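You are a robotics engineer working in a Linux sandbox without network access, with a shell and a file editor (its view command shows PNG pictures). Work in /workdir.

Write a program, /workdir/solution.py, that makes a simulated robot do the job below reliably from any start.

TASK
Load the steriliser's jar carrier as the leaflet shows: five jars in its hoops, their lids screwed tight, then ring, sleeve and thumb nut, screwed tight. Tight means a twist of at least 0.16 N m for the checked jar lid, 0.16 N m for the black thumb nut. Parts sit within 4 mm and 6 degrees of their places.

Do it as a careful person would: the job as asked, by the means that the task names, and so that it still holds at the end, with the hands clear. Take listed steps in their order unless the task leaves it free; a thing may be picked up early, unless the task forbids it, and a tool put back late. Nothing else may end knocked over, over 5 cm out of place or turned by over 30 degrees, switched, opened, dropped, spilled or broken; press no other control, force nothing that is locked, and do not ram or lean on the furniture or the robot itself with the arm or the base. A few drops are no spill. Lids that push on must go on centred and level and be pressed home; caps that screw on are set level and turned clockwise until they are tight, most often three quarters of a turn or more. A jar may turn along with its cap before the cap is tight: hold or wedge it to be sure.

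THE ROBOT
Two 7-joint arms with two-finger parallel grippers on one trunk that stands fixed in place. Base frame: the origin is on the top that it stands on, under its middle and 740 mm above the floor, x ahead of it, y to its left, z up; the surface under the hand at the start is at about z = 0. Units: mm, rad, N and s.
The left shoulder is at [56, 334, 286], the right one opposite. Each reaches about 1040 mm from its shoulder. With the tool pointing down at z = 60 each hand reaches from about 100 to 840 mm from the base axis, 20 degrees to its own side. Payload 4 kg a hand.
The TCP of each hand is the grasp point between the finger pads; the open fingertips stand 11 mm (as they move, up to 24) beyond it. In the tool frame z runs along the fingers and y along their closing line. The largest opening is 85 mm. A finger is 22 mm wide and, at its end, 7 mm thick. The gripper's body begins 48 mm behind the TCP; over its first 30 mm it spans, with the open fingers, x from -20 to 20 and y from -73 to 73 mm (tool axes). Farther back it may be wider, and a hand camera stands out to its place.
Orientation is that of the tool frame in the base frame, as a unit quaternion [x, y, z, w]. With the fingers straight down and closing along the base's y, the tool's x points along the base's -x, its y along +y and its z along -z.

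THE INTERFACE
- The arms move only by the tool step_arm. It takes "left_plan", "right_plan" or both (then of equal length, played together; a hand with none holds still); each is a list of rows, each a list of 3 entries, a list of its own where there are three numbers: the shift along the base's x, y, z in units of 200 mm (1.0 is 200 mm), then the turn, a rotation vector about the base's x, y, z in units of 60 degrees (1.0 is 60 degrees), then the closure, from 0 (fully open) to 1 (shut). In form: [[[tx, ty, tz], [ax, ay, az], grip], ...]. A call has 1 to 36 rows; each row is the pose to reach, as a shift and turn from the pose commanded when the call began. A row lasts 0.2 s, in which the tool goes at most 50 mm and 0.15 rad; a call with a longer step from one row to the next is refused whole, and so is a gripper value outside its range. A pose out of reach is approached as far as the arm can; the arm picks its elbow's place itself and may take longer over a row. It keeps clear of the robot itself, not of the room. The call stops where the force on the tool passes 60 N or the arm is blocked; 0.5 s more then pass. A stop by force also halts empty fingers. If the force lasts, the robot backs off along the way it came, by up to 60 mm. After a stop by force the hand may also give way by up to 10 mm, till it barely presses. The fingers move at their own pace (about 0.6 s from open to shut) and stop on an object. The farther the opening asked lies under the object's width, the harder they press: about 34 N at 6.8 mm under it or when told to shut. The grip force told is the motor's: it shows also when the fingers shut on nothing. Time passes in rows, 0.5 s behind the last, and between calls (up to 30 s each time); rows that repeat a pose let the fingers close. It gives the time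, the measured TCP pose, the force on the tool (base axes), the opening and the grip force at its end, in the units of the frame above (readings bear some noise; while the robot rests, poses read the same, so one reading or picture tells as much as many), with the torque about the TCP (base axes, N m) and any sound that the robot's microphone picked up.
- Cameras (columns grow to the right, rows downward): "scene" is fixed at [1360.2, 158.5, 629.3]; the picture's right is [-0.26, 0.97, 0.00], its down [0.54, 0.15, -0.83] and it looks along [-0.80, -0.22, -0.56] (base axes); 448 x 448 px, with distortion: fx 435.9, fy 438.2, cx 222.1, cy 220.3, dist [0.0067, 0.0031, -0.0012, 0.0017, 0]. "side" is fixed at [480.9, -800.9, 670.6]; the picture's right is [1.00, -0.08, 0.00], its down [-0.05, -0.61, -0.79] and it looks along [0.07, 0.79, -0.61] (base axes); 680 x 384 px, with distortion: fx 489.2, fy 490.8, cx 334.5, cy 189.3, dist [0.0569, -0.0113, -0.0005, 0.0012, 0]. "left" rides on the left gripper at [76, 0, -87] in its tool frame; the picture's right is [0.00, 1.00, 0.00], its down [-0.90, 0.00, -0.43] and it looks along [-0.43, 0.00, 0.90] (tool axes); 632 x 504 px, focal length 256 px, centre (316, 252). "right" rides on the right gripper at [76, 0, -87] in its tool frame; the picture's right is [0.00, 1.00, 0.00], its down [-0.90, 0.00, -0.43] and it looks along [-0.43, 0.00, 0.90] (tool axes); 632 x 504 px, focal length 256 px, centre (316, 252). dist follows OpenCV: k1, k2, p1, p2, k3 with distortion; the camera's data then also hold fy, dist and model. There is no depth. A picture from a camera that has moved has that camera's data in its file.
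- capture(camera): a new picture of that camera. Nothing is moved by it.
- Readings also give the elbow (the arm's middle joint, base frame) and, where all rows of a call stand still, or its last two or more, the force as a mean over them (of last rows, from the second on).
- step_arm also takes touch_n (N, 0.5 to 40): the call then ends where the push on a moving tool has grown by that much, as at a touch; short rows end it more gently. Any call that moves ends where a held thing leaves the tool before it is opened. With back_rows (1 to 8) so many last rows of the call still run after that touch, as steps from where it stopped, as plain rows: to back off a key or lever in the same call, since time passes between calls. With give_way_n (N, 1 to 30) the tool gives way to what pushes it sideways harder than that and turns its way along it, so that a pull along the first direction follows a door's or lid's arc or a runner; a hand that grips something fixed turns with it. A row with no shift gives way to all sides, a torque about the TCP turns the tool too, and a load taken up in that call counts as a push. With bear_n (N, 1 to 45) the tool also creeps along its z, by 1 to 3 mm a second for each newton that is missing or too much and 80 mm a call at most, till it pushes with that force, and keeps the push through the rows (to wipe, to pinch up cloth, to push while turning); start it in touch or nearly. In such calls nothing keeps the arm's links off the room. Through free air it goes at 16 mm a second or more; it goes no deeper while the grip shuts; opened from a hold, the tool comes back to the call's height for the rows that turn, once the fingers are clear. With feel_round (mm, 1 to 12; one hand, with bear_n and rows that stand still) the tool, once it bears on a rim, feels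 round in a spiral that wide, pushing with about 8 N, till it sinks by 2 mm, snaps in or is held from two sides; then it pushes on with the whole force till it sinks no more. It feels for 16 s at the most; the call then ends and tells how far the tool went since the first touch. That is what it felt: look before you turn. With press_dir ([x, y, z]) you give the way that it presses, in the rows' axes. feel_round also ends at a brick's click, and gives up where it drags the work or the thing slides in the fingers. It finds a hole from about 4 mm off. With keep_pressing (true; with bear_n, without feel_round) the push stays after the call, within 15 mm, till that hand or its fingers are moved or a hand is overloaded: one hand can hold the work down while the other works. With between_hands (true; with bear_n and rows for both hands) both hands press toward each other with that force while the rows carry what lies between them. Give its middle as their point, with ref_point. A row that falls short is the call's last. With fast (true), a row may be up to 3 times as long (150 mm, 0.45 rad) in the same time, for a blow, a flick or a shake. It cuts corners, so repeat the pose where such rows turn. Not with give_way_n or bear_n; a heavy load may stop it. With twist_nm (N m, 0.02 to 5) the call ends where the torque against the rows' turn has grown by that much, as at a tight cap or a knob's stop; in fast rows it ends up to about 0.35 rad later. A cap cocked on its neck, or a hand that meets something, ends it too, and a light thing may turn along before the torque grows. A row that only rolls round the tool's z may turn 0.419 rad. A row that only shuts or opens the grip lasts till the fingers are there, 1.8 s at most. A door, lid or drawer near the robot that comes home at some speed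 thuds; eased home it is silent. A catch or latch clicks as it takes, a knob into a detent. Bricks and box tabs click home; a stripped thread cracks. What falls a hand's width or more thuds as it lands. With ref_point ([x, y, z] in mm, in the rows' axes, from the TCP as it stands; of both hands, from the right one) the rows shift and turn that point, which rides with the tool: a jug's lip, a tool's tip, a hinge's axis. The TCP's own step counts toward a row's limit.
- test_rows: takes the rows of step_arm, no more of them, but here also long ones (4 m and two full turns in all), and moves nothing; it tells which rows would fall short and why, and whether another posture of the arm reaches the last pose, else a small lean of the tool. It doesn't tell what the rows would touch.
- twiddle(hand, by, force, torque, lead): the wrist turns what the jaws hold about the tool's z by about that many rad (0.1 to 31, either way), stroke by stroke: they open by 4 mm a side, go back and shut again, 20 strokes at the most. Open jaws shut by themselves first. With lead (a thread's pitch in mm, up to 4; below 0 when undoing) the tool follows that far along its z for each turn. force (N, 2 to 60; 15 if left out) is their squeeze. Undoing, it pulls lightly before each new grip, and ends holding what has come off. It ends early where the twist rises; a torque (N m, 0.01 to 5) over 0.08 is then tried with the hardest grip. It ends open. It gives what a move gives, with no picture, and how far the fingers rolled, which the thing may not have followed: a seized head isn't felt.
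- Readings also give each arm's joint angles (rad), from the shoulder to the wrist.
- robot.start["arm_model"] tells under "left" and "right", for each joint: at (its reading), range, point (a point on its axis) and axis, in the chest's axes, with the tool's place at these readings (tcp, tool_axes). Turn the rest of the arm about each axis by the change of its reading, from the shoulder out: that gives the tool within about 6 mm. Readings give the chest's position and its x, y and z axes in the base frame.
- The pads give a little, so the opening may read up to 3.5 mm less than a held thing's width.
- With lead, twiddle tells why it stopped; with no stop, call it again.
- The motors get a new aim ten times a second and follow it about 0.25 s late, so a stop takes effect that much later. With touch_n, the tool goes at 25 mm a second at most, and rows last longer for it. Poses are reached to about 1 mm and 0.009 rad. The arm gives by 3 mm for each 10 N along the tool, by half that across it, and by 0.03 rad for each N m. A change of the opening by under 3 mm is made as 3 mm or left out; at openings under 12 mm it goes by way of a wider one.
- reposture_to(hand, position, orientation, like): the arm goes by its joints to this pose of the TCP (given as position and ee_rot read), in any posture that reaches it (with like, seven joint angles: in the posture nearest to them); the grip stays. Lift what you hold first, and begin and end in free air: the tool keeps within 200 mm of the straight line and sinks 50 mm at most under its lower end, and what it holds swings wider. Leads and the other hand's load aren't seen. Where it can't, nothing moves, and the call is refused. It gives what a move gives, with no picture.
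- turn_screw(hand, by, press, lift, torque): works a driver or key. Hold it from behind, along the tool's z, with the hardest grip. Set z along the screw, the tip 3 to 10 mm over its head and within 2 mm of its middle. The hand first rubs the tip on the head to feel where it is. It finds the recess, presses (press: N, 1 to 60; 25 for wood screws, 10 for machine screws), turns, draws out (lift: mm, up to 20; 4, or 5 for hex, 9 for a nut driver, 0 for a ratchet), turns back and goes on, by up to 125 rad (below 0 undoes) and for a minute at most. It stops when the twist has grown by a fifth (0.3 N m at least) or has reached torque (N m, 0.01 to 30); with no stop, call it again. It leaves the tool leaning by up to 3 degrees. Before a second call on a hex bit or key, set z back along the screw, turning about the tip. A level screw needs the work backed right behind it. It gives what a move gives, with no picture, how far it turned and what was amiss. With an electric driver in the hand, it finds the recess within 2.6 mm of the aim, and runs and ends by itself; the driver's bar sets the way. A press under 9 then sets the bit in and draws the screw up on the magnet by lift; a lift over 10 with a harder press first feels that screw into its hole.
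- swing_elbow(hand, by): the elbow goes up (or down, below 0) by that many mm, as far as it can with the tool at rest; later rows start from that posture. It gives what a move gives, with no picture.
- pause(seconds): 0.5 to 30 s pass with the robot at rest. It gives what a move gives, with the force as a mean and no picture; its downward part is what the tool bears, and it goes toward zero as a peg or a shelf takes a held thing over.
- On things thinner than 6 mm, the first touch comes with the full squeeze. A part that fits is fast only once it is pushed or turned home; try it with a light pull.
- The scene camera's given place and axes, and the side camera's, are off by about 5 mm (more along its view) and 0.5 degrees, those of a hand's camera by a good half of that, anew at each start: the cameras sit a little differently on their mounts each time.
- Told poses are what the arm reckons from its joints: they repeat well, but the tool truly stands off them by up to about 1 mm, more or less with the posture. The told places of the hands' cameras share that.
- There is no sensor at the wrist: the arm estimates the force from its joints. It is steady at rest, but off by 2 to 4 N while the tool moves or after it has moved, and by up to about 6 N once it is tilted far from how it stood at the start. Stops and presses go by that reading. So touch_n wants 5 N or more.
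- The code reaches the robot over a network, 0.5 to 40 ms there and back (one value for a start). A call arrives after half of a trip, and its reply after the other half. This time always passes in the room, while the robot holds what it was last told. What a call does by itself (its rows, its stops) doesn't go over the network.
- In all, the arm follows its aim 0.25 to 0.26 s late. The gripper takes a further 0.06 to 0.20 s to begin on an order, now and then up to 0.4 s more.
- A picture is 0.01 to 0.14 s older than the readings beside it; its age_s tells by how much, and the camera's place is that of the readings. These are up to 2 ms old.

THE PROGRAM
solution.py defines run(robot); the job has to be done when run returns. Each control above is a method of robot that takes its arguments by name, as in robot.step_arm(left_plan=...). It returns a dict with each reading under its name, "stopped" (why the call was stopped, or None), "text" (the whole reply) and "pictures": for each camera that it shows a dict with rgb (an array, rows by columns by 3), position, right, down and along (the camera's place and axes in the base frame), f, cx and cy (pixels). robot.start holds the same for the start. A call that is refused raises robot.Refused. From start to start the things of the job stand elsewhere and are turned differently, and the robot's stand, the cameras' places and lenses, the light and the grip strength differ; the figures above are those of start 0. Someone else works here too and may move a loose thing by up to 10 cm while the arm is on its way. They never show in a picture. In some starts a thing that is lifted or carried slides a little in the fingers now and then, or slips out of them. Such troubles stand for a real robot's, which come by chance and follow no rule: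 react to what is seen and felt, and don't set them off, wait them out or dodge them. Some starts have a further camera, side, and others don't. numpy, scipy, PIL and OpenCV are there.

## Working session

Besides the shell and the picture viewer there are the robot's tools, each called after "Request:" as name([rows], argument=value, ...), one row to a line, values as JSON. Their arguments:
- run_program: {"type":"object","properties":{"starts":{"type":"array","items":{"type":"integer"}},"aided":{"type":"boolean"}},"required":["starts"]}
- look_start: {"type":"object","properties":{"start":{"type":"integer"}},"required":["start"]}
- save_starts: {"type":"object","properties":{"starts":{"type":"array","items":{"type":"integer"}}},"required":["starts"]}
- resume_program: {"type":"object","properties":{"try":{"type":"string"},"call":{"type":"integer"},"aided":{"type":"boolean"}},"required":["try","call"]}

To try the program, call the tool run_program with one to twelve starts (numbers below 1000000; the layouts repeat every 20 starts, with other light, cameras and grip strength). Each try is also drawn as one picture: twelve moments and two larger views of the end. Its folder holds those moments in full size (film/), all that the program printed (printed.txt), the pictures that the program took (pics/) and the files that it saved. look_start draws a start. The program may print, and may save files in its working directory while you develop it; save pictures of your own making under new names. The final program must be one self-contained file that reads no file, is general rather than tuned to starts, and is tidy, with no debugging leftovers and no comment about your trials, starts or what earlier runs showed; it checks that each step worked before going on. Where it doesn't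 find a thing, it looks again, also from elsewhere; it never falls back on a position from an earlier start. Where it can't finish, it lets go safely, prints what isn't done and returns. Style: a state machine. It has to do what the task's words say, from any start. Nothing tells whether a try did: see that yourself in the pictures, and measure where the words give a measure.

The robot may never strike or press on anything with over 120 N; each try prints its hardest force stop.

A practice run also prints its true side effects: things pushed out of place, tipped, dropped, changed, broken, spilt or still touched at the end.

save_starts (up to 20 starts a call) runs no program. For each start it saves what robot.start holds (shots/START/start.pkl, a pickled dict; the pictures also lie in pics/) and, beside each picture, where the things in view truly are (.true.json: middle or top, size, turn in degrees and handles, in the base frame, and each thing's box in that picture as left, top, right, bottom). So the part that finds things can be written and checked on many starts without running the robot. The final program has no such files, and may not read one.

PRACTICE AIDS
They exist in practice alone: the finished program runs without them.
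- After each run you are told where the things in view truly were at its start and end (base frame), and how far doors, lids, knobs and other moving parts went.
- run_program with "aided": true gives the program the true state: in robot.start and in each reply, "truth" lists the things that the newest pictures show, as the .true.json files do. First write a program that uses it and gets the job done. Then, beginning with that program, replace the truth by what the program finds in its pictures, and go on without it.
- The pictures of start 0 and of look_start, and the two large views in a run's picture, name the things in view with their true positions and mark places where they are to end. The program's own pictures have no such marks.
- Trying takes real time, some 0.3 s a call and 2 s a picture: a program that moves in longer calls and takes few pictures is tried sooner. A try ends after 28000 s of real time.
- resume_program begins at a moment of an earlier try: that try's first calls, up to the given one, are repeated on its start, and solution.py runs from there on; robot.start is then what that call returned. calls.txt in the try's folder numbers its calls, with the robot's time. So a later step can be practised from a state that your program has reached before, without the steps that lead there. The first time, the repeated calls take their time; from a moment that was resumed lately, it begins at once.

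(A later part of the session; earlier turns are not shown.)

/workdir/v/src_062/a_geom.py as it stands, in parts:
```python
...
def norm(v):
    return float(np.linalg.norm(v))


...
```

Request:
run_program(starts=[348,349,350,351,352,353,354,355,356,357,358,359], aided=false)

```text
start 348: the program ran to its end; ended at 1533 s after 802 calls; force stops 0; side effects: none; picture: runs/062_start348/film.png
truly, at the start (base frame, mm): jar carrier middle [463.0, -11.0, 92.0], turned 45.0 degrees; small rillettes jar middle [245.0, -209.0, 45.0], turned 86.0 degrees; small rillettes jar middle [287.0, -395.0, 27.0], turned -49.0 degrees; small rillettes jar middle [526.0, -233.0, 45.0], turned -131.0 degrees; small rillettes jar middle [270.0, -303.0, 45.0], turned -120.0 degrees; small rillettes jar middle [397.0, -229.0, 45.0], turned -108.0 degrees; clamping ring middle [633.0, 110.0, 23.0], turned 45.0 degrees; wooden sleeve middle [764.0, 256.0, 20.0], turned 96.0 degrees; checked jar lid middle [319.0, -112.0, 17.0], turned -50.0 degrees; checked jar lid middle [615.0, -99.0, 17.0], turned 45.0 degrees; checked jar lid middle [698.0, -50.0, 17.0], turned 36.0 degrees; checked jar lid middle [792.0, 58.0, 17.0], turned -144.0 degrees; checked jar lid middle [821.0, 142.0, 13.0], turned 65.0 degrees; black thumb nut middle [686.0, 245.0, 21.0], turned -14.0 degrees; leaflet middle [323.0, 213.0, 133.0], turned 45.0 degrees; jar board middle [488.0, -35.0, 13.0], turned 45.0 degrees
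truly, at the end (base frame, mm): jar carrier middle [464.0, -10.0, 92.0], turned 45.0 degrees; small rillettes jar middle [405.0, -40.0, 53.0], turned 32.0 degrees; small rillettes jar middle [475.0, -76.0, 53.0], turned 30.0 degrees; small rillettes jar middle [494.0, 50.0, 53.0], turned 99.0 degrees; small rillettes jar middle [530.0, -19.0, 53.0], turned 99.0 degrees; small rillettes jar middle [419.0, 36.0, 53.0], turned 177.0 degrees; clamping ring middle [464.0, -9.0, 99.0], turned 45.0 degrees; wooden sleeve middle [464.0, -10.0, 130.0], turned 95.0 degrees; checked jar lid middle [419.0, 36.0, 83.0], turned 98.0 degrees; checked jar lid middle [405.0, -40.0, 83.0], turned 31.0 degrees; checked jar lid middle [475.0, -76.0, 83.0], turned 128.0 degrees; checked jar lid middle [530.0, -19.0, 83.0], turned -20.0 degrees; checked jar lid middle [494.0, 50.0, 83.0], turned 4.0 degrees; black thumb nut middle [464.0, -10.0, 160.0], turned 3.0 degrees; cheese mill middle [179.0, 723.0, 245.0], turned -135.0 degrees; cheese dish middle [117.0, 661.0, 140.0], turned -135.0 degrees
The carrier is loaded. Twists in N m: lid 0.50, lid 0.50, lid 0.50, lid 0.50, lid 0.25, nut 0.25

start 349: the program ran to its end; ended at 1306 s after 705 calls; force stops 0; side effects: none; picture: runs/062_start349/film.png
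truly, at the start (base frame, mm): jar carrier middle [506.0, -103.0, 92.0], turned 135.0 degrees; small rillettes jar middle [602.0, -262.0, 45.0], turned 121.0 degrees; small rillettes jar middle [735.0, -173.0, 45.0], turned 48.0 degrees; small rillettes jar middle [796.0, -119.0, 45.0], turned 42.0 degrees; small rillettes jar middle [770.0, -285.0, 45.0], turned -99.0 degrees; small rillettes jar middle [837.0, -195.0, 45.0], turned 89.0 degrees; clamping ring middle [305.0, 64.0, 23.0], turned -131.0 degrees; wooden sleeve middle [250.0, 166.0, 20.0], turned -157.0 degrees; checked jar lid middle [654.0, -11.0, 17.0], turned 135.0 degrees; checked jar lid middle [617.0, 64.0, 17.0], turned 126.0 degrees; checked jar lid middle [567.0, 136.0, 15.0], turned 163.0 degrees; checked jar lid middle [474.0, 170.0, 17.0], turned 135.0 degrees; checked jar lid middle [414.0, 230.0, 17.0], turned 135.0 degrees; black thumb nut middle [354.0, 289.0, 9.0], turned 57.0 degrees; leaflet middle [281.0, -245.0, 133.0], turned 135.0 degrees; jar board middle [530.0, -78.0, 13.0], turned 135.0 degrees
truly, at the end (base frame, mm): jar carrier middle [506.0, -103.0, 92.0], turned 135.0 degrees; small rillettes jar middle [460.0, -149.0, 53.0], turned -2.0 degrees; small rillettes jar middle [446.0, -73.0, 53.0], turned -23.0 degrees; small rillettes jar middle [535.0, -163.0, 53.0], turned -43.0 degrees; small rillettes jar middle [515.0, -39.0, 53.0], turned 96.0 degrees; small rillettes jar middle [570.0, -93.0, 53.0], turned 39.0 degrees; clamping ring middle [505.0, -103.0, 99.0], turned -154.0 degrees; wooden sleeve middle [505.0, -103.0, 130.0], turned -158.0 degrees; checked jar lid middle [460.0, -149.0, 83.0], turned 170.0 degrees; checked jar lid middle [446.0, -73.0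, 83.0], turned -115.0 degrees; checked jar lid middle [535.0, -163.0, 83.0], turned 165.0 degrees; checked jar lid middle [515.0, -39.0, 83.0], turned -167.0 degrees; checked jar lid middle [570.0, -93.0, 83.0], turned -131.0 degrees; black thumb nut middle [506.0, -103.0, 160.0], turned 52.0 degrees; spinner crank middle [-26.0, -674.0, 282.0], turned to -0.0 degrees (shut 0.0, open 360.0); leaflet middle [281.0, -245.0, 133.0], turned 135.0 degrees
truly, parts that move: spinner crank turns from 0 (shut) to 360 (open) degrees: -0 at the start, -0 to -0 on the way, -0 at the end
insert: the lid has shifted in the fingers
The carrier is loaded. Twists in N m: lid 0.50, lid 0.50, lid 0.50, lid 0.50, lid 0.50, nut 0.25

start 350: the program ran to its end; ended at 1464 s after 783 calls; force stops 0; side effects: none; picture: runs/062_start350/film.png
truly, at the start (base frame, mm): jar carrier middle [463.0, -10.0, 92.0], turned 45.0 degrees; small rillettes jar middle [394.0, -362.0, 45.0], turned 107.0 degrees; small rillettes jar middle [359.0, -269.0, 45.0], turned 112.0 degrees; small rillettes jar middle [214.0, -329.0, 27.0], turned -44.0 degrees; small rillettes jar middle [294.0, -138.0, 45.0], turned -79.0 degrees; small rillettes jar middle [514.0, -225.0, 45.0], turned 141.0 degrees; clamping ring middle [611.0, 148.0, 23.0], turned -48.0 degrees; wooden sleeve middle [753.0, 236.0, 9.0], turned -46.0 degrees; checked jar lid middle [555.0, -159.0, 17.0], turned 45.0 degrees; checked jar lid middle [615.0, -99.0, 17.0], turned 45.0 degrees; checked jar lid middle [712.0, -62.0, 15.0], turned -47.0 degrees; checked jar lid middle [762.0, 28.0, 17.0], turned 178.0 degrees; checked jar lid middle [839.0, 246.0, 5.0], turned 90.0 degrees; black thumb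 nut middle [675.0, 261.0, 21.0], turned 63.0 degrees; leaflet middle [286.0, 215.0, 133.0], turned 46.0 degrees; jar board middle [488.0, -35.0, 13.0], turned 45.0 degrees
truly, at the end (base frame, mm): jar carrier middle [464.0, -10.0, 92.0], turned 45.0 degrees; small rillettes jar middle [531.0, -19.0, 53.0], turned -48.0 degrees; small rillettes jar middle [406.0, -40.0, 53.0], turned 33.0 degrees; small rillettes jar middle [476.0, -75.0, 53.0], turned 27.0 degrees; small rillettes jar middle [418.0, 37.0, 53.0], turned -162.0 degrees; small rillettes jar middle [495.0, 50.0, 53.0], turned 14.0 degrees; clamping ring middle [466.0, -11.0, 99.0], turned -28.0 degrees; wooden sleeve middle [465.0, -10.0, 130.0], turned 37.0 degrees; checked jar lid middle [406.0, -40.0, 83.0], turned 31.0 degrees; checked jar lid middle [476.0, -75.0, 83.0], turned 123.0 degrees; checked jar lid middle [418.0, 37.0, 83.0], turned 46.0 degrees; checked jar lid middle [531.0, -19.0, 83.0], turned -28.0 degrees; checked jar lid middle [495.0, 50.0, 83.0], turned -92.0 degrees; black thumb nut middle [464.0, -10.0, 160.0], turned 65.0 degrees; cheese mill presser middle [194.0, 725.0, 352.0], slid to -0.0 (shut 0.0, open 38.0); cheese mill lid middle [179.0, 740.0, 383.0], turned to -0.0 degrees (shut 0.0, open 100.0)
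truly, parts that move: cheese mill presser slides from 0 (shut) to 38 (open) mm: -0 at the start, -0 to -0 on the way, -0 at the end; cheese mill lid turns from 0 (shut) to 100 (open) degrees: -0 at the start, -0 to -0 on the way, -0 at the end
fetch: the jar is no longer where it was
The carrier is loaded. Twists in N m: lid 0.50, lid 0.50, lid 0.50, lid 0.50, lid 0.50, nut 0.25

start 351: the program ran to its end; ended at 1417 s after 732 calls; force stops 0; side effects: none; picture: runs/062_start351/film.png
truly, at the start (base frame, mm): jar carrier middle [463.0, -11.0, 92.0], turned 45.0 degrees; small rillettes jar middle [318.0, -216.0, 45.0], turned 142.0 degrees; small rillettes jar middle [250.0, -264.0, 45.0], turned 92.0 degrees; small rillettes jar middle [488.0, -219.0, 45.0], turned 45.0 degrees; small rillettes jar middle [291.0, -132.0, 45.0], turned 130.0 degrees; small rillettes jar middle [410.0, -294.0, 45.0], turned 120.0 degrees; clamping ring middle [633.0, 110.0, 23.0], turned 45.0 degrees; wooden sleeve middle [745.0, 246.0, 20.0], turned 137.0 degrees; checked jar lid middle [555.0, -159.0, 17.0], turned 45.0 degrees; checked jar lid middle [615.0, -99.0, 17.0], turned 45.0 degrees; checked jar lid middle [736.0, -42.0, 14.0], turned 147.0 degrees; checked jar lid middle [780.0, 32.0, 17.0], turned 135.0 degrees; checked jar lid middle [716.0, 315.0, 5.0], turned 135.0 degrees; black thumb nut middle [817.0, 140.0, 11.0], turned 85.0 degrees; leaflet middle [252.0, 195.0, 133.0], turned 43.0 degrees; jar board middle [488.0, -35.0, 13.0], turned 45.0 degrees
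truly, at the end (base frame, mm): jar carrier middle [463.0, -11.0, 92.0], turned 45.0 degrees; small rillettes jar middle [492.0, 47.0, 53.0], turned -4.0 degrees; small rillettes jar middle [530.0, -22.0, 53.0], turned -9.0 degrees; small rillettes jar middle [417.0, 34.0, 53.0], turned 9.0 degrees; small rillettes jar middle [404.0, -42.0, 53.0], turned -36.0 degrees; small rillettes jar middle [474.0, -77.0, 53.0], turned 84.0 degrees; clamping ring middle [464.0, -11.0, 99.0], turned 45.0 degrees; wooden sleeve middle [464.0, -11.0, 130.0], turned 145.0 degrees; checked jar lid middle [404.0, -42.0, 83.0], turned 178.0 degrees; checked jar lid middle [474.0, -77.0, 83.0], turned 108.0 degrees; checked jar lid middle [417.0, 34.0, 83.0], turned -151.0 degrees; checked jar lid middle [530.0, -22.0, 83.0], turned 118.0 degrees; checked jar lid middle [492.0, 47.0, 83.0], turned 133.0 degrees; black thumb nut middle [463.0, -11.0, 160.0], turned 52.0 degrees; cheese mill presser middle [194.0, 725.0, 352.0], slid to -0.0 (shut 0.0, open 38.0); cheese mill lid middle [179.0, 740.0, 383.0], turned to -0.0 degrees (shut 0.0, open 100.0)
truly, parts that move: cheese mill presser slides from 0 (shut) to 38 (open) mm: -0 at the start, -0 to -0 on the way, -0 at the end; cheese mill lid turns from 0 (shut) to 100 (open) degrees: -0 at the start, -0 to -0 on the way, -0 at the end
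fetch: the jar is no longer where it was
The carrier is loaded. Twists in N m: lid 0.50, lid 0.50, lid 0.40, lid 0.50, lid 0.50, nut 0.25

start 352: the program ran to its end; ended at 1822 s after 942 calls; force stops 0; side effects: none; picture: runs/062_start352/film.png
truly, at the start (base frame, mm): jar carrier middle [485.0, -130.0, 92.0], turned 90.0 degrees; small rillettes jar middle [580.0, -457.0, 45.0], turned 60.0 degrees; small rillettes jar middle [650.0, -345.0, 45.0], turned 90.0 degrees; small rillettes jar middle [678.0, -254.0, 45.0], turned 85.0 degrees; small rillettes jar middle [478.0, -415.0, 45.0], turned -53.0 degrees; small rillettes jar middle [528.0, -314.0, 45.0], turned 91.0 degrees; clamping ring middle [450.0, 139.0, 23.0], turned 84.0 degrees; wooden sleeve middle [609.0, 236.0, 20.0], turned 75.0 degrees; checked jar lid middle [672.0, -170.0, 17.0], turned -66.0 degrees; checked jar lid middle [697.0, -75.0, 15.0], turned 7.0 degrees; checked jar lid middle [655.0, 0.0, 17.0], turned 90.0 degrees; checked jar lid middle [622.0, 94.0, 17.0], turned 77.0 degrees; checked jar lid middle [612.0, 301.0, 5.0], turned -134.0 degrees; black thumb nut middle [682.0, 197.0, 21.0], turned -17.0 degrees; jar board middle [520.0, -130.0, 13.0], turned 90.0 degrees; leaflet middle [208.0, -2.0, 133.0], turned 96.0 degrees
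truly, at the end (base frame, mm): jar carrier middle [485.0, -130.0, 92.0], turned 90.0 degrees; small rillettes jar middle [539.0, -169.0, 53.0], turned -41.0 degrees; small rillettes jar middle [465.0, -192.0, 53.0], turned 83.0 degrees; small rillettes jar middle [463.0, -67.0, 53.0], turned -62.0 degrees; small rillettes jar middle [537.0, -90.0, 53.0], turned 136.0 degrees; small rillettes jar middle [419.0, -129.0, 53.0], turned 23.0 degrees; clamping ring middle [485.0, -129.0, 99.0], turned 90.0 degrees; wooden sleeve middle [485.0, -130.0, 130.0], turned 65.0 degrees; checked jar lid middle [419.0, -129.0, 83.0], turned 54.0 degrees; checked jar lid middle [465.0, -192.0, 83.0], turned 84.0 degrees; checked jar lid middle [537.0, -90.0, 83.0], turned 124.0 degrees; checked jar lid middle [463.0, -67.0, 83.0], turned 90.0 degrees; checked jar lid middle [539.0, -169.0, 83.0], turned -2.0 degrees; black thumb nut middle [485.0, -130.0, 160.0], turned -1.0 degrees
insert: the lid has shifted in the fingers
The carrier is loaded. Twists in N m: lid 0.50, lid 0.50, lid 0.50, lid 0.50, lid 0.50, nut 0.25

start 353: the program ran to its end; ended at 1282 s after 660 calls; force stops 0; side effects: none; picture: runs/062_start353/film.png
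truly, at the start (base frame, mm): jar carrier middle [485.0, -30.0, 92.0], turned 90.0 degrees; small rillettes jar middle [614.0, -341.0, 45.0], turned 112.0 degrees; small rillettes jar middle [649.0, -230.0, 45.0], turned -90.0 degrees; small rillettes jar middle [566.0, -198.0, 45.0], turned -126.0 degrees; small rillettes jar middle [513.0, -299.0, 45.0], turned -41.0 degrees; small rillettes jar middle [468.0, -202.0, 45.0], turned -148.0 degrees; clamping ring middle [520.0, 176.0, 23.0], turned 90.0 degrees; wooden sleeve middle [548.0, 306.0, 32.0], turned -169.0 degrees; checked jar lid middle [698.0, -143.0, 15.0], turned 155.0 degrees; checked jar lid middle [679.0, 23.0, 17.0], turned -133.0 degrees; checked jar lid middle [655.0, 100.0, 17.0], turned 90.0 degrees; checked jar lid middle [655.0, 185.0, 17.0], turned 90.0 degrees; checked jar lid middle [678.0, 265.0, 17.0], turned 87.0 degrees; black thumb nut middle [450.0, 298.0, 21.0], turned -174.0 degrees; jar board middle [520.0, -30.0, 13.0], turned 90.0 degrees; leaflet middle [190.0, 10.0, 133.0], turned 93.0 degrees
truly, at the end (base frame, mm): jar carrier middle [485.0, -30.0, 92.0], turned 90.0 degrees; small rillettes jar middle [539.0, -70.0, 53.0], turned 62.0 degrees; small rillettes jar middle [466.0, -93.0, 53.0], turned -128.0 degrees; small rillettes jar middle [418.0, -32.0, 53.0], turned 179.0 degrees; small rillettes jar middle [538.0, 8.0, 53.0], turned -50.0 degrees; small rillettes jar middle [464.0, 31.0, 53.0], turned 127.0 degrees; clamping ring middle [485.0, -30.0, 99.0], turned 90.0 degrees; wooden sleeve middle [485.0, -30.0, 130.0], turned -158.0 degrees; checked jar lid middle [466.0, -93.0, 83.0], turned 176.0 degrees; checked jar lid middle [464.0, 31.0, 83.0],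 turned -149.0 degrees; checked jar lid middle [418.0, -32.0, 83.0], turned 163.0 degrees; checked jar lid middle [538.0, 8.0, 83.0], turned 120.0 degrees; checked jar lid middle [539.0, -70.0, 83.0], turned 92.0 degrees; black thumb nut middle [485.0, -30.0, 160.0], turned 156.0 degrees
fetch: the jar is no longer where it was
The carrier is loaded. Twists in N m: lid 0.50, lid 0.50, lid 0.50, lid 0.50, lid 0.50, nut 0.25

start 354: the program ran to its end; ended at 1417 s after 750 calls; force stops 0; side effects: none; picture: runs/062_start354/film.png
truly, at the start (base frame, mm): jar carrier middle [463.0, -11.0, 92.0], turned 45.0 degrees; small rillettes jar middle [290.0, -154.0, 45.0], turned -124.0 degrees; small rillettes jar middle [316.0, -313.0, 45.0], turned 142.0 degrees; small rillettes jar middle [354.0, -384.0, 45.0], turned -47.0 degrees; small rillettes jar middle [267.0, -258.0, 45.0], turned -125.0 degrees; small rillettes jar middle [356.0, -107.0, 45.0], turned 45.0 degrees; clamping ring middle [633.0, 110.0, 23.0], turned 45.0 degrees; wooden sleeve middle [771.0, 194.0, 20.0], turned 40.0 degrees; checked jar lid middle [555.0, -159.0, 17.0], turned 45.0 degrees; checked jar lid middle [615.0, -99.0, 17.0], turned 45.0 degrees; checked jar lid middle [692.0, -65.0, 17.0], turned 126.0 degrees; checked jar lid middle [735.0, 21.0, 17.0], turned 45.0 degrees; checked jar lid middle [695.0, 320.0, 5.0], turned -134.0 degrees; black thumb nut middle [842.0, 187.0, 9.0], turned -166.0 degrees; leaflet middle [259.0, 225.0, 133.0], turned 53.0 degrees; jar board middle [488.0, -35.0, 13.0], turned 45.0 degrees
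truly, at the end (base frame, mm): jar carrier middle [463.0, -11.0, 92.0], turned 45.0 degrees; small rillettes jar middle [494.0, 49.0, 53.0], turned 167.0 degrees; small rillettes jar middle [406.0, -42.0, 53.0], turned 0.0 degrees; small rillettes jar middle [530.0, -22.0, 53.0], turned -164.0 degrees; small rillettes jar middle [473.0, -76.0, 53.0], turned 106.0 degrees; small rillettes jar middle [417.0, 36.0, 53.0], turned -52.0 degrees; clamping ring middle [464.0, -9.0, 99.0], turned 44.0 degrees; wooden sleeve middle [464.0, -11.0, 130.0], turned 41.0 degrees; checked jar lid middle [406.0, -42.0, 83.0], turned 109.0 degrees; checked jar lid middle [473.0, -76.0, 83.0], turned 150.0 degrees; checked jar lid middle [530.0, -22.0, 83.0], turned -87.0 degrees; checked jar lid middle [494.0, 49.0, 83.0], turned 62.0 degrees; checked jar lid middle [417.0, 36.0, 83.0], turned -57.0 degrees; black thumb nut middle [463.0, -11.0, 160.0], turned -164.0 degrees; cheese mill middle [179.0, 723.0, 245.0], turned -135.0 degrees; cheese dish middle [117.0, 661.0, 140.0], turned -135.0 degrees
fetch: the lid is no longer where it was
carry: the left hand did not get where it was sent (stopped in row 6 (left hand): the held thing left the tool; the commanded pose is now the measured one)
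The carrier is loaded. Twists in N m: lid 0.50, lid 0.50, lid 0.50, lid 0.50, lid 0.50, nut 0.25

start 355: the program ran to its end; ended at 1283 s after 655 calls; force stops 0; side effects: none; picture: runs/062_start355/film.png
truly, at the start (base frame, mm): jar carrier middle [487.0, -123.0, 92.0], turned 90.0 degrees; small rillettes jar middle [590.0, -361.0, 45.0], turned 91.0 degrees; small rillettes jar middle [677.0, -294.0, 45.0], turned -117.0 degrees; small rillettes jar middle [552.0, -287.0, 45.0], turned -173.0 degrees; small rillettes jar middle [461.0, -337.0, 45.0], turned -103.0 degrees; small rillettes jar middle [489.0, -424.0, 45.0], turned 16.0 degrees; clamping ring middle [521.0, 83.0, 23.0], turned 90.0 degrees; wooden sleeve middle [693.0, 254.0, 20.0], turned -131.0 degrees; checked jar lid middle [695.0, -149.0, 17.0], turned 78.0 degrees; checked jar lid middle [695.0, -44.0, 16.0], turned 135.0 degrees; checked jar lid middle [396.0, 91.0, 17.0], turned 18.0 degrees; checked jar lid middle [660.0, 77.0, 17.0], turned 94.0 degrees; checked jar lid middle [461.0, 281.0, 5.0], turned -173.0 degrees; black thumb nut middle [614.0, 202.0, 21.0], turned -167.0 degrees; jar board middle [522.0, -123.0, 13.0], turned 90.0 degrees; leaflet middle [221.0, -43.0, 133.0], turned 89.0 degrees
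truly, at the end (base frame, mm): jar carrier middle [487.0, -123.0, 92.0], turned 90.0 degrees; small rillettes jar middle [467.0, -185.0, 53.0], turned 56.0 degrees; small rillettes jar middle [466.0, -60.0, 53.0], turned 159.0 degrees; small rillettes jar middle [421.0, -124.0, 53.0], turned 26.0 degrees; small rillettes jar middle [542.0, -161.0, 53.0], turned -157.0 degrees; small rillettes jar middle [539.0, -83.0, 53.0], turned 69.0 degrees; clamping ring middle [487.0, -123.0, 99.0], turned 90.0 degrees; wooden sleeve middle [487.0, -123.0, 130.0], turned -146.0 degrees; checked jar lid middle [467.0, -185.0, 83.0], turned 142.0 degrees; checked jar lid middle [542.0, -161.0, 83.0], turned -56.0 degrees; checked jar lid middle [466.0, -60.0, 83.0], turned 77.0 degrees; checked jar lid middle [421.0, -124.0, 83.0], turned -133.0 degrees; checked jar lid middle [539.0, -83.0, 83.0], turned 175.0 degrees; black thumb nut middle [487.0, -123.0, 160.0], turned 168.0 degrees
fetch: the jar is no longer where it was
The carrier is loaded. Twists in N m: lid 0.50, lid 0.50, lid 0.50, lid 0.50, lid 0.50, nut 0.25

start 356: the program ran to its end; ended at 1406 s after 732 calls; force stops 0; side effects: none; picture: runs/062_start356/film.png
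truly, at the start (base frame, mm): jar carrier middle [463.0, -10.0, 92.0], turned 45.0 degrees; small rillettes jar middle [258.0, -370.0, 27.0], turned -41.0 degrees; small rillettes jar middle [469.0, -290.0, 45.0], turned -46.0 degrees; small rillettes jar middle [318.0, -108.0, 45.0], turned -95.0 degrees; small rillettes jar middle [297.0, -212.0, 45.0], turned -152.0 degrees; small rillettes jar middle [395.0, -159.0, 45.0], turned 35.0 degrees; clamping ring middle [598.0, 223.0, 23.0], turned 141.0 degrees; wooden sleeve middle [798.0, 179.0, 20.0], turned 109.0 degrees; checked jar lid middle [555.0, -159.0, 17.0], turned 45.0 degrees; checked jar lid middle [583.0, -92.0, 17.0], turned 135.0 degrees; checked jar lid middle [691.0, 108.0, 17.0], turned 34.0 degrees; checked jar lid middle [735.0, 22.0, 17.0], turned 45.0 degrees; checked jar lid middle [756.0, 303.0, 5.0], turned -94.0 degrees; black thumb nut middle [823.0, 84.0, 21.0], turned 73.0 degrees; leaflet middle [293.0, 232.0, 133.0], turned 45.0 degrees; jar board middle [488.0, -35.0, 13.0], turned 45.0 degrees
truly, at the end (base frame, mm): jar carrier middle [464.0, -10.0, 92.0], turned 45.0 degrees; small rillettes jar middle [475.0, -76.0, 53.0], turned 27.0 degrees; small rillettes jar middle [530.0, -20.0, 53.0], turned -76.0 degrees; small rillettes jar middle [494.0, 48.0, 53.0], turned -137.0 degrees; small rillettes jar middle [405.0, -40.0, 53.0], turned 67.0 degrees; small rillettes jar middle [419.0, 37.0, 53.0], turned -15.0 degrees; clamping ring middle [464.0, -10.0, 99.0], turned 116.0 degrees; wooden sleeve middle [464.0, -10.0, 130.0], turned 98.0 degrees; checked jar lid middle [475.0, -76.0, 83.0], turned 106.0 degrees; checked jar lid middle [405.0, -40.0, 83.0], turned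 138.0 degrees; checked jar lid middle [494.0, 48.0, 83.0], turned 92.0 degrees; checked jar lid middle [419.0, 37.0, 83.0], turned 20.0 degrees; checked jar lid middle [530.0, -20.0, 83.0], turned 32.0 degrees; black thumb nut middle [464.0, -10.0, 160.0], turned 60.0 degrees; cheese mill lid middle [179.0, 740.0, 383.0], turned to -0.0 degrees (shut 0.0, open 100.0); cheese mill middle [178.0, 723.0, 245.0], turned -135.0 degrees
truly, parts that move: cheese mill lid turns from 0 (shut) to 100 (open) degrees: -0 at the start, -0 to -0 on the way, -0 at the end
fetch: the left fingers did not close on the lid
The carrier is loaded. Twists in N m: lid 0.34, lid 0.49, lid 0.50, lid 0.34, lid 0.22, nut 0.25

start 357: the program ran to its end; ended at 1420 s after 750 calls; force stops 0; side effects: none; picture: runs/062_start357/film.png
truly, at the start (base frame, mm): jar carrier middle [522.0, 23.0, 92.0], turned -137.0 degrees; small rillettes jar middle [310.0, -120.0, 45.0], turned -105.0 degrees; small rillettes jar middle [457.0, -298.0, 45.0], turned 53.0 degrees; small rillettes jar middle [523.0, -184.0, 45.0], turned 45.0 degrees; small rillettes jar middle [304.0, -349.0, 27.0], turned 136.0 degrees; small rillettes jar middle [397.0, -177.0, 45.0], turned -147.0 degrees; clamping ring middle [669.0, 146.0, 23.0], turned 45.0 degrees; wooden sleeve middle [800.0, 253.0, 20.0], turned -41.0 degrees; checked jar lid middle [590.0, -124.0, 17.0], turned 45.0 degrees; checked jar lid middle [656.0, -76.0, 17.0], turned 126.0 degrees; checked jar lid middle [716.0, -20.0, 17.0], turned 75.0 degrees; checked jar lid middle [771.0, 57.0, 17.0], turned 45.0 degrees; checked jar lid middle [871.0, 224.0, 5.0], turned 154.0 degrees; black thumb nut middle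 [739.0, 306.0, 9.0], turned 167.0 degrees; leaflet middle [253.0, 207.0, 133.0], turned 58.0 degrees; jar board middle [523.0, 0.0, 13.0], turned 45.0 degrees
truly, at the end (base frame, mm): jar carrier middle [522.0, 23.0, 92.0], turned -136.0 degrees; small rillettes jar middle [512.0, 88.0, 53.0], turned 98.0 degrees; small rillettes jar middle [580.0, 52.0, 53.0], turned 27.0 degrees; small rillettes jar middle [490.0, -36.0, 53.0], turned -41.0 degrees; small rillettes jar middle [568.0, -24.0, 53.0], turned -102.0 degrees; small rillettes jar middle [458.0, 34.0, 53.0], turned 158.0 degrees; clamping ring middle [522.0, 24.0, 99.0], turned 78.0 degrees; wooden sleeve middle [522.0, 23.0, 130.0], turned -86.0 degrees; checked jar lid middle [490.0, -36.0, 83.0], turned 45.0 degrees; checked jar lid middle [458.0, 34.0, 83.0], turned -148.0 degrees; checked jar lid middle [568.0, -24.0, 83.0], turned -178.0 degrees; checked jar lid middle [512.0, 88.0, 83.0], turned 78.0 degrees; checked jar lid middle [580.0, 52.0, 83.0], turned -118.0 degrees; black thumb nut middle [522.0, 23.0, 160.0], turned 153.0 degrees; cheese mill middle [214.0, 759.0, 245.0], turned -135.0 degrees; cheese dish middle [152.0, 697.0, 140.0], turned -135.0 degrees
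fetch: the right fingers did not close on the jar
The carrier is loaded. Twists in N m: lid 0.50, lid 0.50, lid 0.50, lid 0.50, lid 0.50, nut 0.25

start 358: the program ran to its end; ended at 1601 s after 830 calls; force stops 0; side effects: none; picture: runs/062_start358/film.png
truly, at the start (base frame, mm): jar carrier middle [428.0, 25.0, 92.0], turned 45.0 degrees; small rillettes jar middle [244.0, -362.0, 27.0], turned 140.0 degrees; small rillettes jar middle [304.0, -78.0, 45.0], turned -38.0 degrees; small rillettes jar middle [279.0, -201.0, 45.0], turned 100.0 degrees; small rillettes jar middle [172.0, -291.0, 27.0], turned -45.0 degrees; small rillettes jar middle [444.0, -215.0, 45.0], turned 1.0 degrees; clamping ring middle [619.0, 173.0, 23.0], turned -33.0 degrees; wooden sleeve middle [718.0, 251.0, 20.0], turned -55.0 degrees; checked jar lid middle [520.0, -124.0, 17.0], turned 45.0 degrees; checked jar lid middle [580.0, -63.0, 17.0], turned 45.0 degrees; checked jar lid middle [640.0, -3.0, 17.0], turned 45.0 degrees; checked jar lid middle [728.0, 37.0, 17.0], turned -27.0 degrees; checked jar lid middle [760.0, 117.0, 17.0], turned 45.0 degrees; black thumb nut middle [800.0, 166.0, 9.0], turned 132.0 degrees; leaflet middle [212.0, 181.0, 133.0], turned 42.0 degrees; jar board middle [453.0, 0.0, 13.0], turned 45.0 degrees
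truly, at the end (base frame, mm): jar carrier middle [428.0, 25.0, 92.0], turned 45.0 degrees; small rillettes jar middle [494.0, 16.0, 53.0], turned 171.0 degrees; small rillettes jar middle [381.0, 72.0, 53.0], turned -121.0 degrees; small rillettes jar middle [457.0, 85.0, 53.0], turned 2.0 degrees; small rillettes jar middle [440.0, -40.0, 53.0], turned 32.0 degrees; small rillettes jar middle [370.0, -5.0, 53.0], turned -158.0 degrees; clamping ring middle [429.0, 25.0, 99.0], turned -28.0 degrees; wooden sleeve middle [428.0, 25.0, 130.0], turned -55.0 degrees; checked jar lid middle [440.0, -40.0, 83.0], turned -115.0 degrees; checked jar lid middle [370.0, -5.0, 83.0], turned 90.0 degrees; checked jar lid middle [494.0, 16.0, 83.0], turned -134.0 degrees; checked jar lid middle [381.0, 72.0, 83.0], turned 95.0 degrees; checked jar lid middle [457.0, 85.0, 83.0], turned 106.0 degrees; black thumb nut middle [428.0, 25.0, 160.0], turned 135.0 degrees; cheese mill crank middle [143.0, 769.0, 280.0], turned to -0.0 degrees (shut 0.0, open 360.0); cheese mill middle [143.0, 759.0, 245.0], turned -135.0 degrees
truly, parts that move: cheese mill crank turns from 0 (shut) to 360 (open) degrees: -0 at the start, -0 to -0 on the way, -0 at the end
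insert: the lid has shifted in the fingers
fetch: the lid is no longer where it was
insert: the lid has shifted in the fingers
The carrier is loaded. Twists in N m: lid 0.50, lid 0.50, lid 0.50, lid 0.50, lid 0.50, nut 0.25

start 359: the program ran to its end; ended at 1527 s after 779 calls; force stops 0; side effects: none; picture: runs/062_start359/film.png
truly, at the start (base frame, mm): jar carrier middle [463.0, -10.0, 92.0], turned 45.0 degrees; small rillettes jar middle [299.0, -326.0, 45.0], turned 14.0 degrees; small rillettes jar middle [442.0, -298.0, 45.0], turned -69.0 degrees; small rillettes jar middle [488.0, -219.0, 45.0], turned 45.0 degrees; small rillettes jar middle [296.0, -202.0, 45.0], turned 39.0 degrees; small rillettes jar middle [330.0, -88.0, 45.0], turned -122.0 degrees; clamping ring middle [564.0, 186.0, 23.0], turned 123.0 degrees; wooden sleeve middle [805.0, 211.0, 20.0], turned -27.0 degrees; checked jar lid middle [555.0, -159.0, 17.0], turned 45.0 degrees; checked jar lid middle [615.0, -99.0, 17.0], turned 45.0 degrees; checked jar lid middle [700.0, -74.0, 15.0], turned -12.0 degrees; checked jar lid middle [670.0, 26.0, 17.0], turned -166.0 degrees; checked jar lid middle [854.0, 88.0, 12.0], turned -162.0 degrees; black thumb nut middle [745.0, 248.0, 9.0], turned 113.0 degrees; leaflet middle [250.0, 206.0, 133.0], turned 35.0 degrees; jar board middle [488.0, -35.0, 13.0], turned 45.0 degrees
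truly, at the end (base frame, mm): jar carrier middle [463.0, -10.0, 92.0], turned 45.0 degrees; small rillettes jar middle [475.0, -76.0, 53.0], turned -101.0 degrees; small rillettes jar middle [528.0, -21.0, 53.0], turned 177.0 degrees; small rillettes jar middle [495.0, 49.0, 53.0], turned 34.0 degrees; small rillettes jar middle [406.0, -41.0, 53.0], turned 30.0 degrees; small rillettes jar middle [417.0, 37.0, 53.0], turned 168.0 degrees; clamping ring middle [463.0, -10.0, 99.0], turned 117.0 degrees; wooden sleeve middle [463.0, -11.0, 130.0], turned -28.0 degrees; checked jar lid middle [406.0, -41.0, 83.0], turned 31.0 degrees; checked jar lid middle [475.0, -76.0, 83.0], turned 105.0 degrees; checked jar lid middle [528.0, -21.0, 83.0], turned -58.0 degrees; checked jar lid middle [495.0, 49.0, 83.0], turned -78.0 degrees; checked jar lid middle [417.0, 37.0, 83.0], turned -103.0 degrees; black thumb nut middle [463.0, -10.0, 160.0], turned 84.0 degrees; cheese mill presser middle [194.0, 725.0, 352.0], slid to -0.0 (shut 0.0, open 38.0); cheese mill lid middle [179.0, 740.0, 383.0], turned to -0.0 degrees (shut 0.0, open 100.0)
truly, parts that move: cheese mill presser slides from 0 (shut) to 38 (open) mm: -0 at the start, -0 to -0 on the way, -0 at the end; cheese mill lid turns from 0 (shut) to 100 (open) degrees: -0 at the start, -0 to -0 on the way, -0 at the end
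fetch: the ring is no longer where it was
fetch: the sleeve is no longer where it was
insert: the nut has shifted in the fingers
The carrier is loaded. Twists in N m: lid 0.50, lid 0.50, lid 0.50, lid 0.50, lid 0.50, nut 0.25
```

View /workdir/runs/062_start354/film.png

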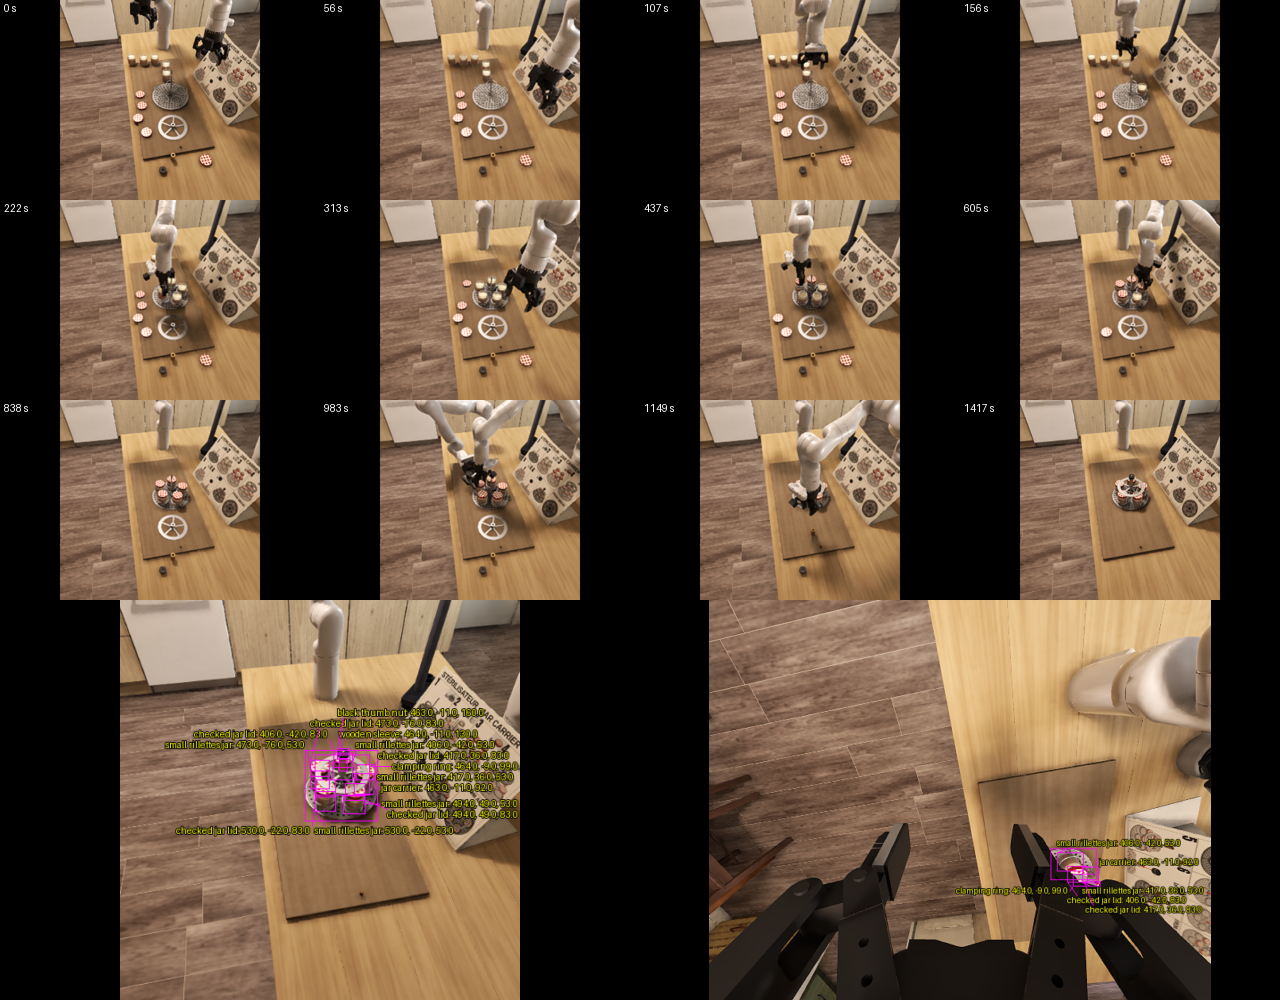

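View /workdir/runs/062_start356/film.png

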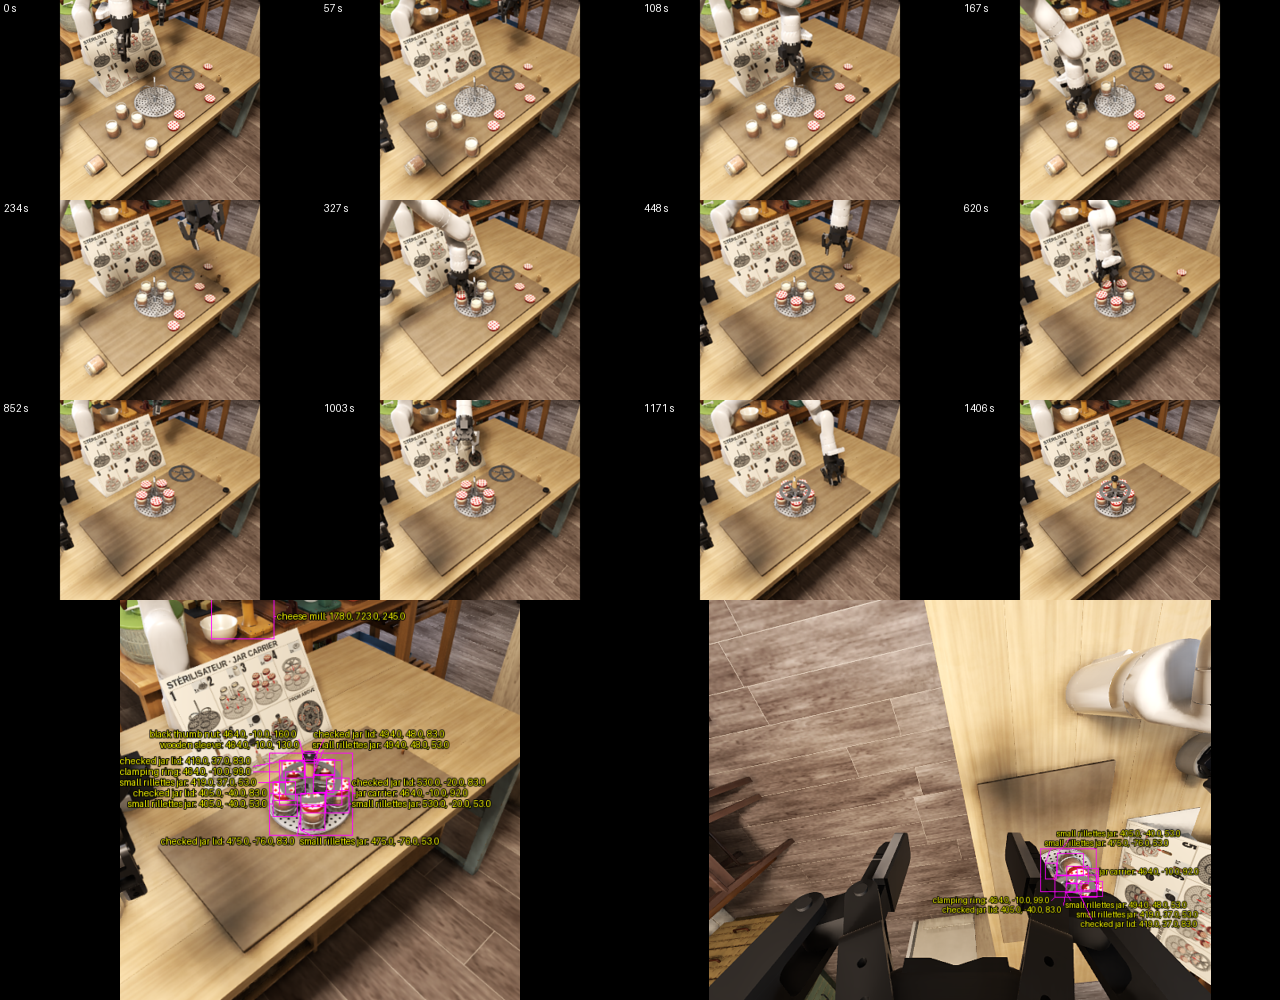

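```bash
cd /workdir && ls runs/062_start354 && cat runs/062_start354/printed.txt && grep -n -i "left the tool\|thud" runs/062_start35*/calls.txt runs/062_start34*/calls.txt | cut -c1-260; head -5 runs/062_start356/calls.txt | cut -c1-300; grep -n "def twist" -A16 src/e_plan.py
```

```text
calls.txt
film
film.png
pics
printed.txt
solution.py
fetch: the lid is no longer where it was
carry: the left hand did not get where it was sent (stopped in row 6 (left hand): the held thing left the tool; the commanded pose is now the measured one)
The carrier is loaded. Twists in N m: lid 0.50, lid 0.50, lid 0.50, lid 0.50, lid 0.50, nut 0.25
1 0.8 s step_arm
2 1.5 s step_arm
3 3.9 s reposture_to
4 17.3 s reposture_to
5 25.7 s reposture_to
187:    def twist(self, lid):
188-        """The twist between lid and jar, as the mean of what the two arms feel."""
189-        return (self.turner.twist_about(lid.centre) - self.holder.twist_about(lid.centre)) / 2
190-
191-    def cost(self, lid):
192-        """Finds the postures from which both arms come in, and tells how awkward that is."""
193-        world, hands = self.holder.world, (self.holder, self.turner)
194-        skip = [lid, world.in_slot("jar", lid.slot)]
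195-        held = [self.holding(lid, back) for back in np.linspace(RETREAT, 0, 3)]
196-        turns = [self.turning(lid, 0, back) for back in np.linspace(CLAMP_RETREAT, 25, 4)]
197-        turns += [self.turning(lid, angle) for angle in (self.sweep, 0, -self.sweep)]
198-        if room(world, held, CLAMP_OPENING, skip).min() < 1.5:
199-            return math.inf
200-        self.side = max((1, -1), key=lambda side: room(world, looking_poses(turns[-2], side), CLAMP_OPENING).min())
201-        turns = looking_poses(turns[-2], self.side) + turns
202-        body = hand_spheres(CLAMP_OPENING)
203-        body = body[body[:, 3] > 0]
```

```bash
cd /workdir && cat dev/picmap.py | head -30; ls runs/062_start354/pics | wc -l; ls runs/062_start354/pics | head -6; python3 - <<'E'
import numpy as np
# true end middles as reported by the run: carrier x,y,yaw ; jars ; ring x,y,yaw
R={348:((464,-10,45),[(405,-40),(475,-76),(494,50),(530,-19),(419,36)],(464,-9,45)),
349:((506,-103,135),[(460,-149),(446,-73),(535,-163),(515,-39),(570,-93)],(505,-103,-154)),
350:((464,-10,45),[(531,-19),(406,-40),(476,-75),(418,37),(495,50)],(466,-11,-28)),
351:((463,-11,45),[(492,47),(530,-22),(417,34),(404,-42),(474,-77)],(464,-11,45)),
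352:((485,-130,90),[(539,-169),(465,-192),(463,-67),(537,-90),(419,-129)],(485,-129,90)),
353:((485,-30,90),[(539,-70),(466,-93),(418,-32),(538,8),(464,31)],(485,-30,90)),
354:((463,-11,45),[(494,49),(406,-42),(530,-22),(473,-76),(417,36)],(464,-9,44)),
355:((487,-123,90),[(467,-185),(466,-60),(421,-124),(542,-161),(539,-83)],(487,-123,90)),
356:((464,-10,45),[(475,-76),(530,-20),(494,48),(405,-40),(419,37)],(464,-10,116)),
357:((522,23,-136),[(512,88),(580,52),(490,-36),(568,-24),(458,34)],(522,24,78)),
358:((428,25,45),[(494,16),(381,72),(457,85),(440,-40),(370,-5)],(429,25,-28)),
359:((463,-10,45),[(475,-76),(528,-21),(495,49),(406,-41),(417,37)],(463,-10,117))}
for s,(c,J,r) in R.items():
    a=np.radians(c[2]+90+72*np.arange(5)); H=np.array(c[:2])+66*np.c_[np.cos(a),np.sin(a)]
    e=[np.linalg.norm(H-j,axis=1).min() for j in J]
    print(s,'worst jar %.1f mm'%max(e),'ring %.1f mm'%np.hypot(r[0]-c[0],r[1]-c[1]),'%d deg'%((r[2]-c[2]+36)%72-36))
E
grep -n "HOOP_CIRCLE" src/b_world.py | head -2
```

```text
import sys,glob,json,os
d,a,b=sys.argv[1],int(sys.argv[2]),int(sys.argv[3])
fs=sorted([f for f in glob.glob('/workdir/runs/%s/pics/*.json'%d) if 'true' not in f and not os.path.basename(f).startswith('000')],key=lambda p:int(os.path.basename(p).split('_')[0]))
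C=[l.split() for l in open('/workdir/runs/%s/calls.txt'%d) if l[0].isdigit()]
caps=iter(fs)
for c in C:
    x=''
    if c[-1]=='capture':
        f=next(caps,None)
        if f: x=os.path.basename(f)[:-5]+str([round(v) for v in json.load(open(f))['position']])
    if a<=int(c[0])<=b: print(c[0],c[1],c[-1][:4],x,end='; ')
print()
318
000_left.json
000_left.png
000_right.json
000_right.png
000_scene.json
000_scene.png
348 worst jar 1.8 mm ring 1.0 mm 0 deg
349 worst jar 1.8 mm ring 1.0 mm -1 deg
350 worst jar 2.2 mm ring 2.2 mm -1 deg
351 worst jar 1.9 mm ring 1.0 mm 0 deg
352 worst jar 1.8 mm ring 1.0 mm 0 deg
353 worst jar 2.2 mm ring 0.0 mm 0 deg
354 worst jar 2.1 mm ring 2.2 mm -1 deg
355 worst jar 1.8 mm ring 0.0 mm 0 deg
356 worst jar 1.7 mm ring 0.0 mm -1 deg
357 worst jar 1.3 mm ring 1.0 mm -2 deg
358 worst jar 1.7 mm ring 1.0 mm -1 deg
359 worst jar 2.1 mm ring 0.0 mm 0 deg
11:HOOP_TOP, HOOP_RADIUS, HOOP_CIRCLE = 48.0, 33.0, 66.0
168:        return self.carrier.centre + HOOP_CIRCLE * heading(self.carrier.yaw + slot * FIFTH)
```

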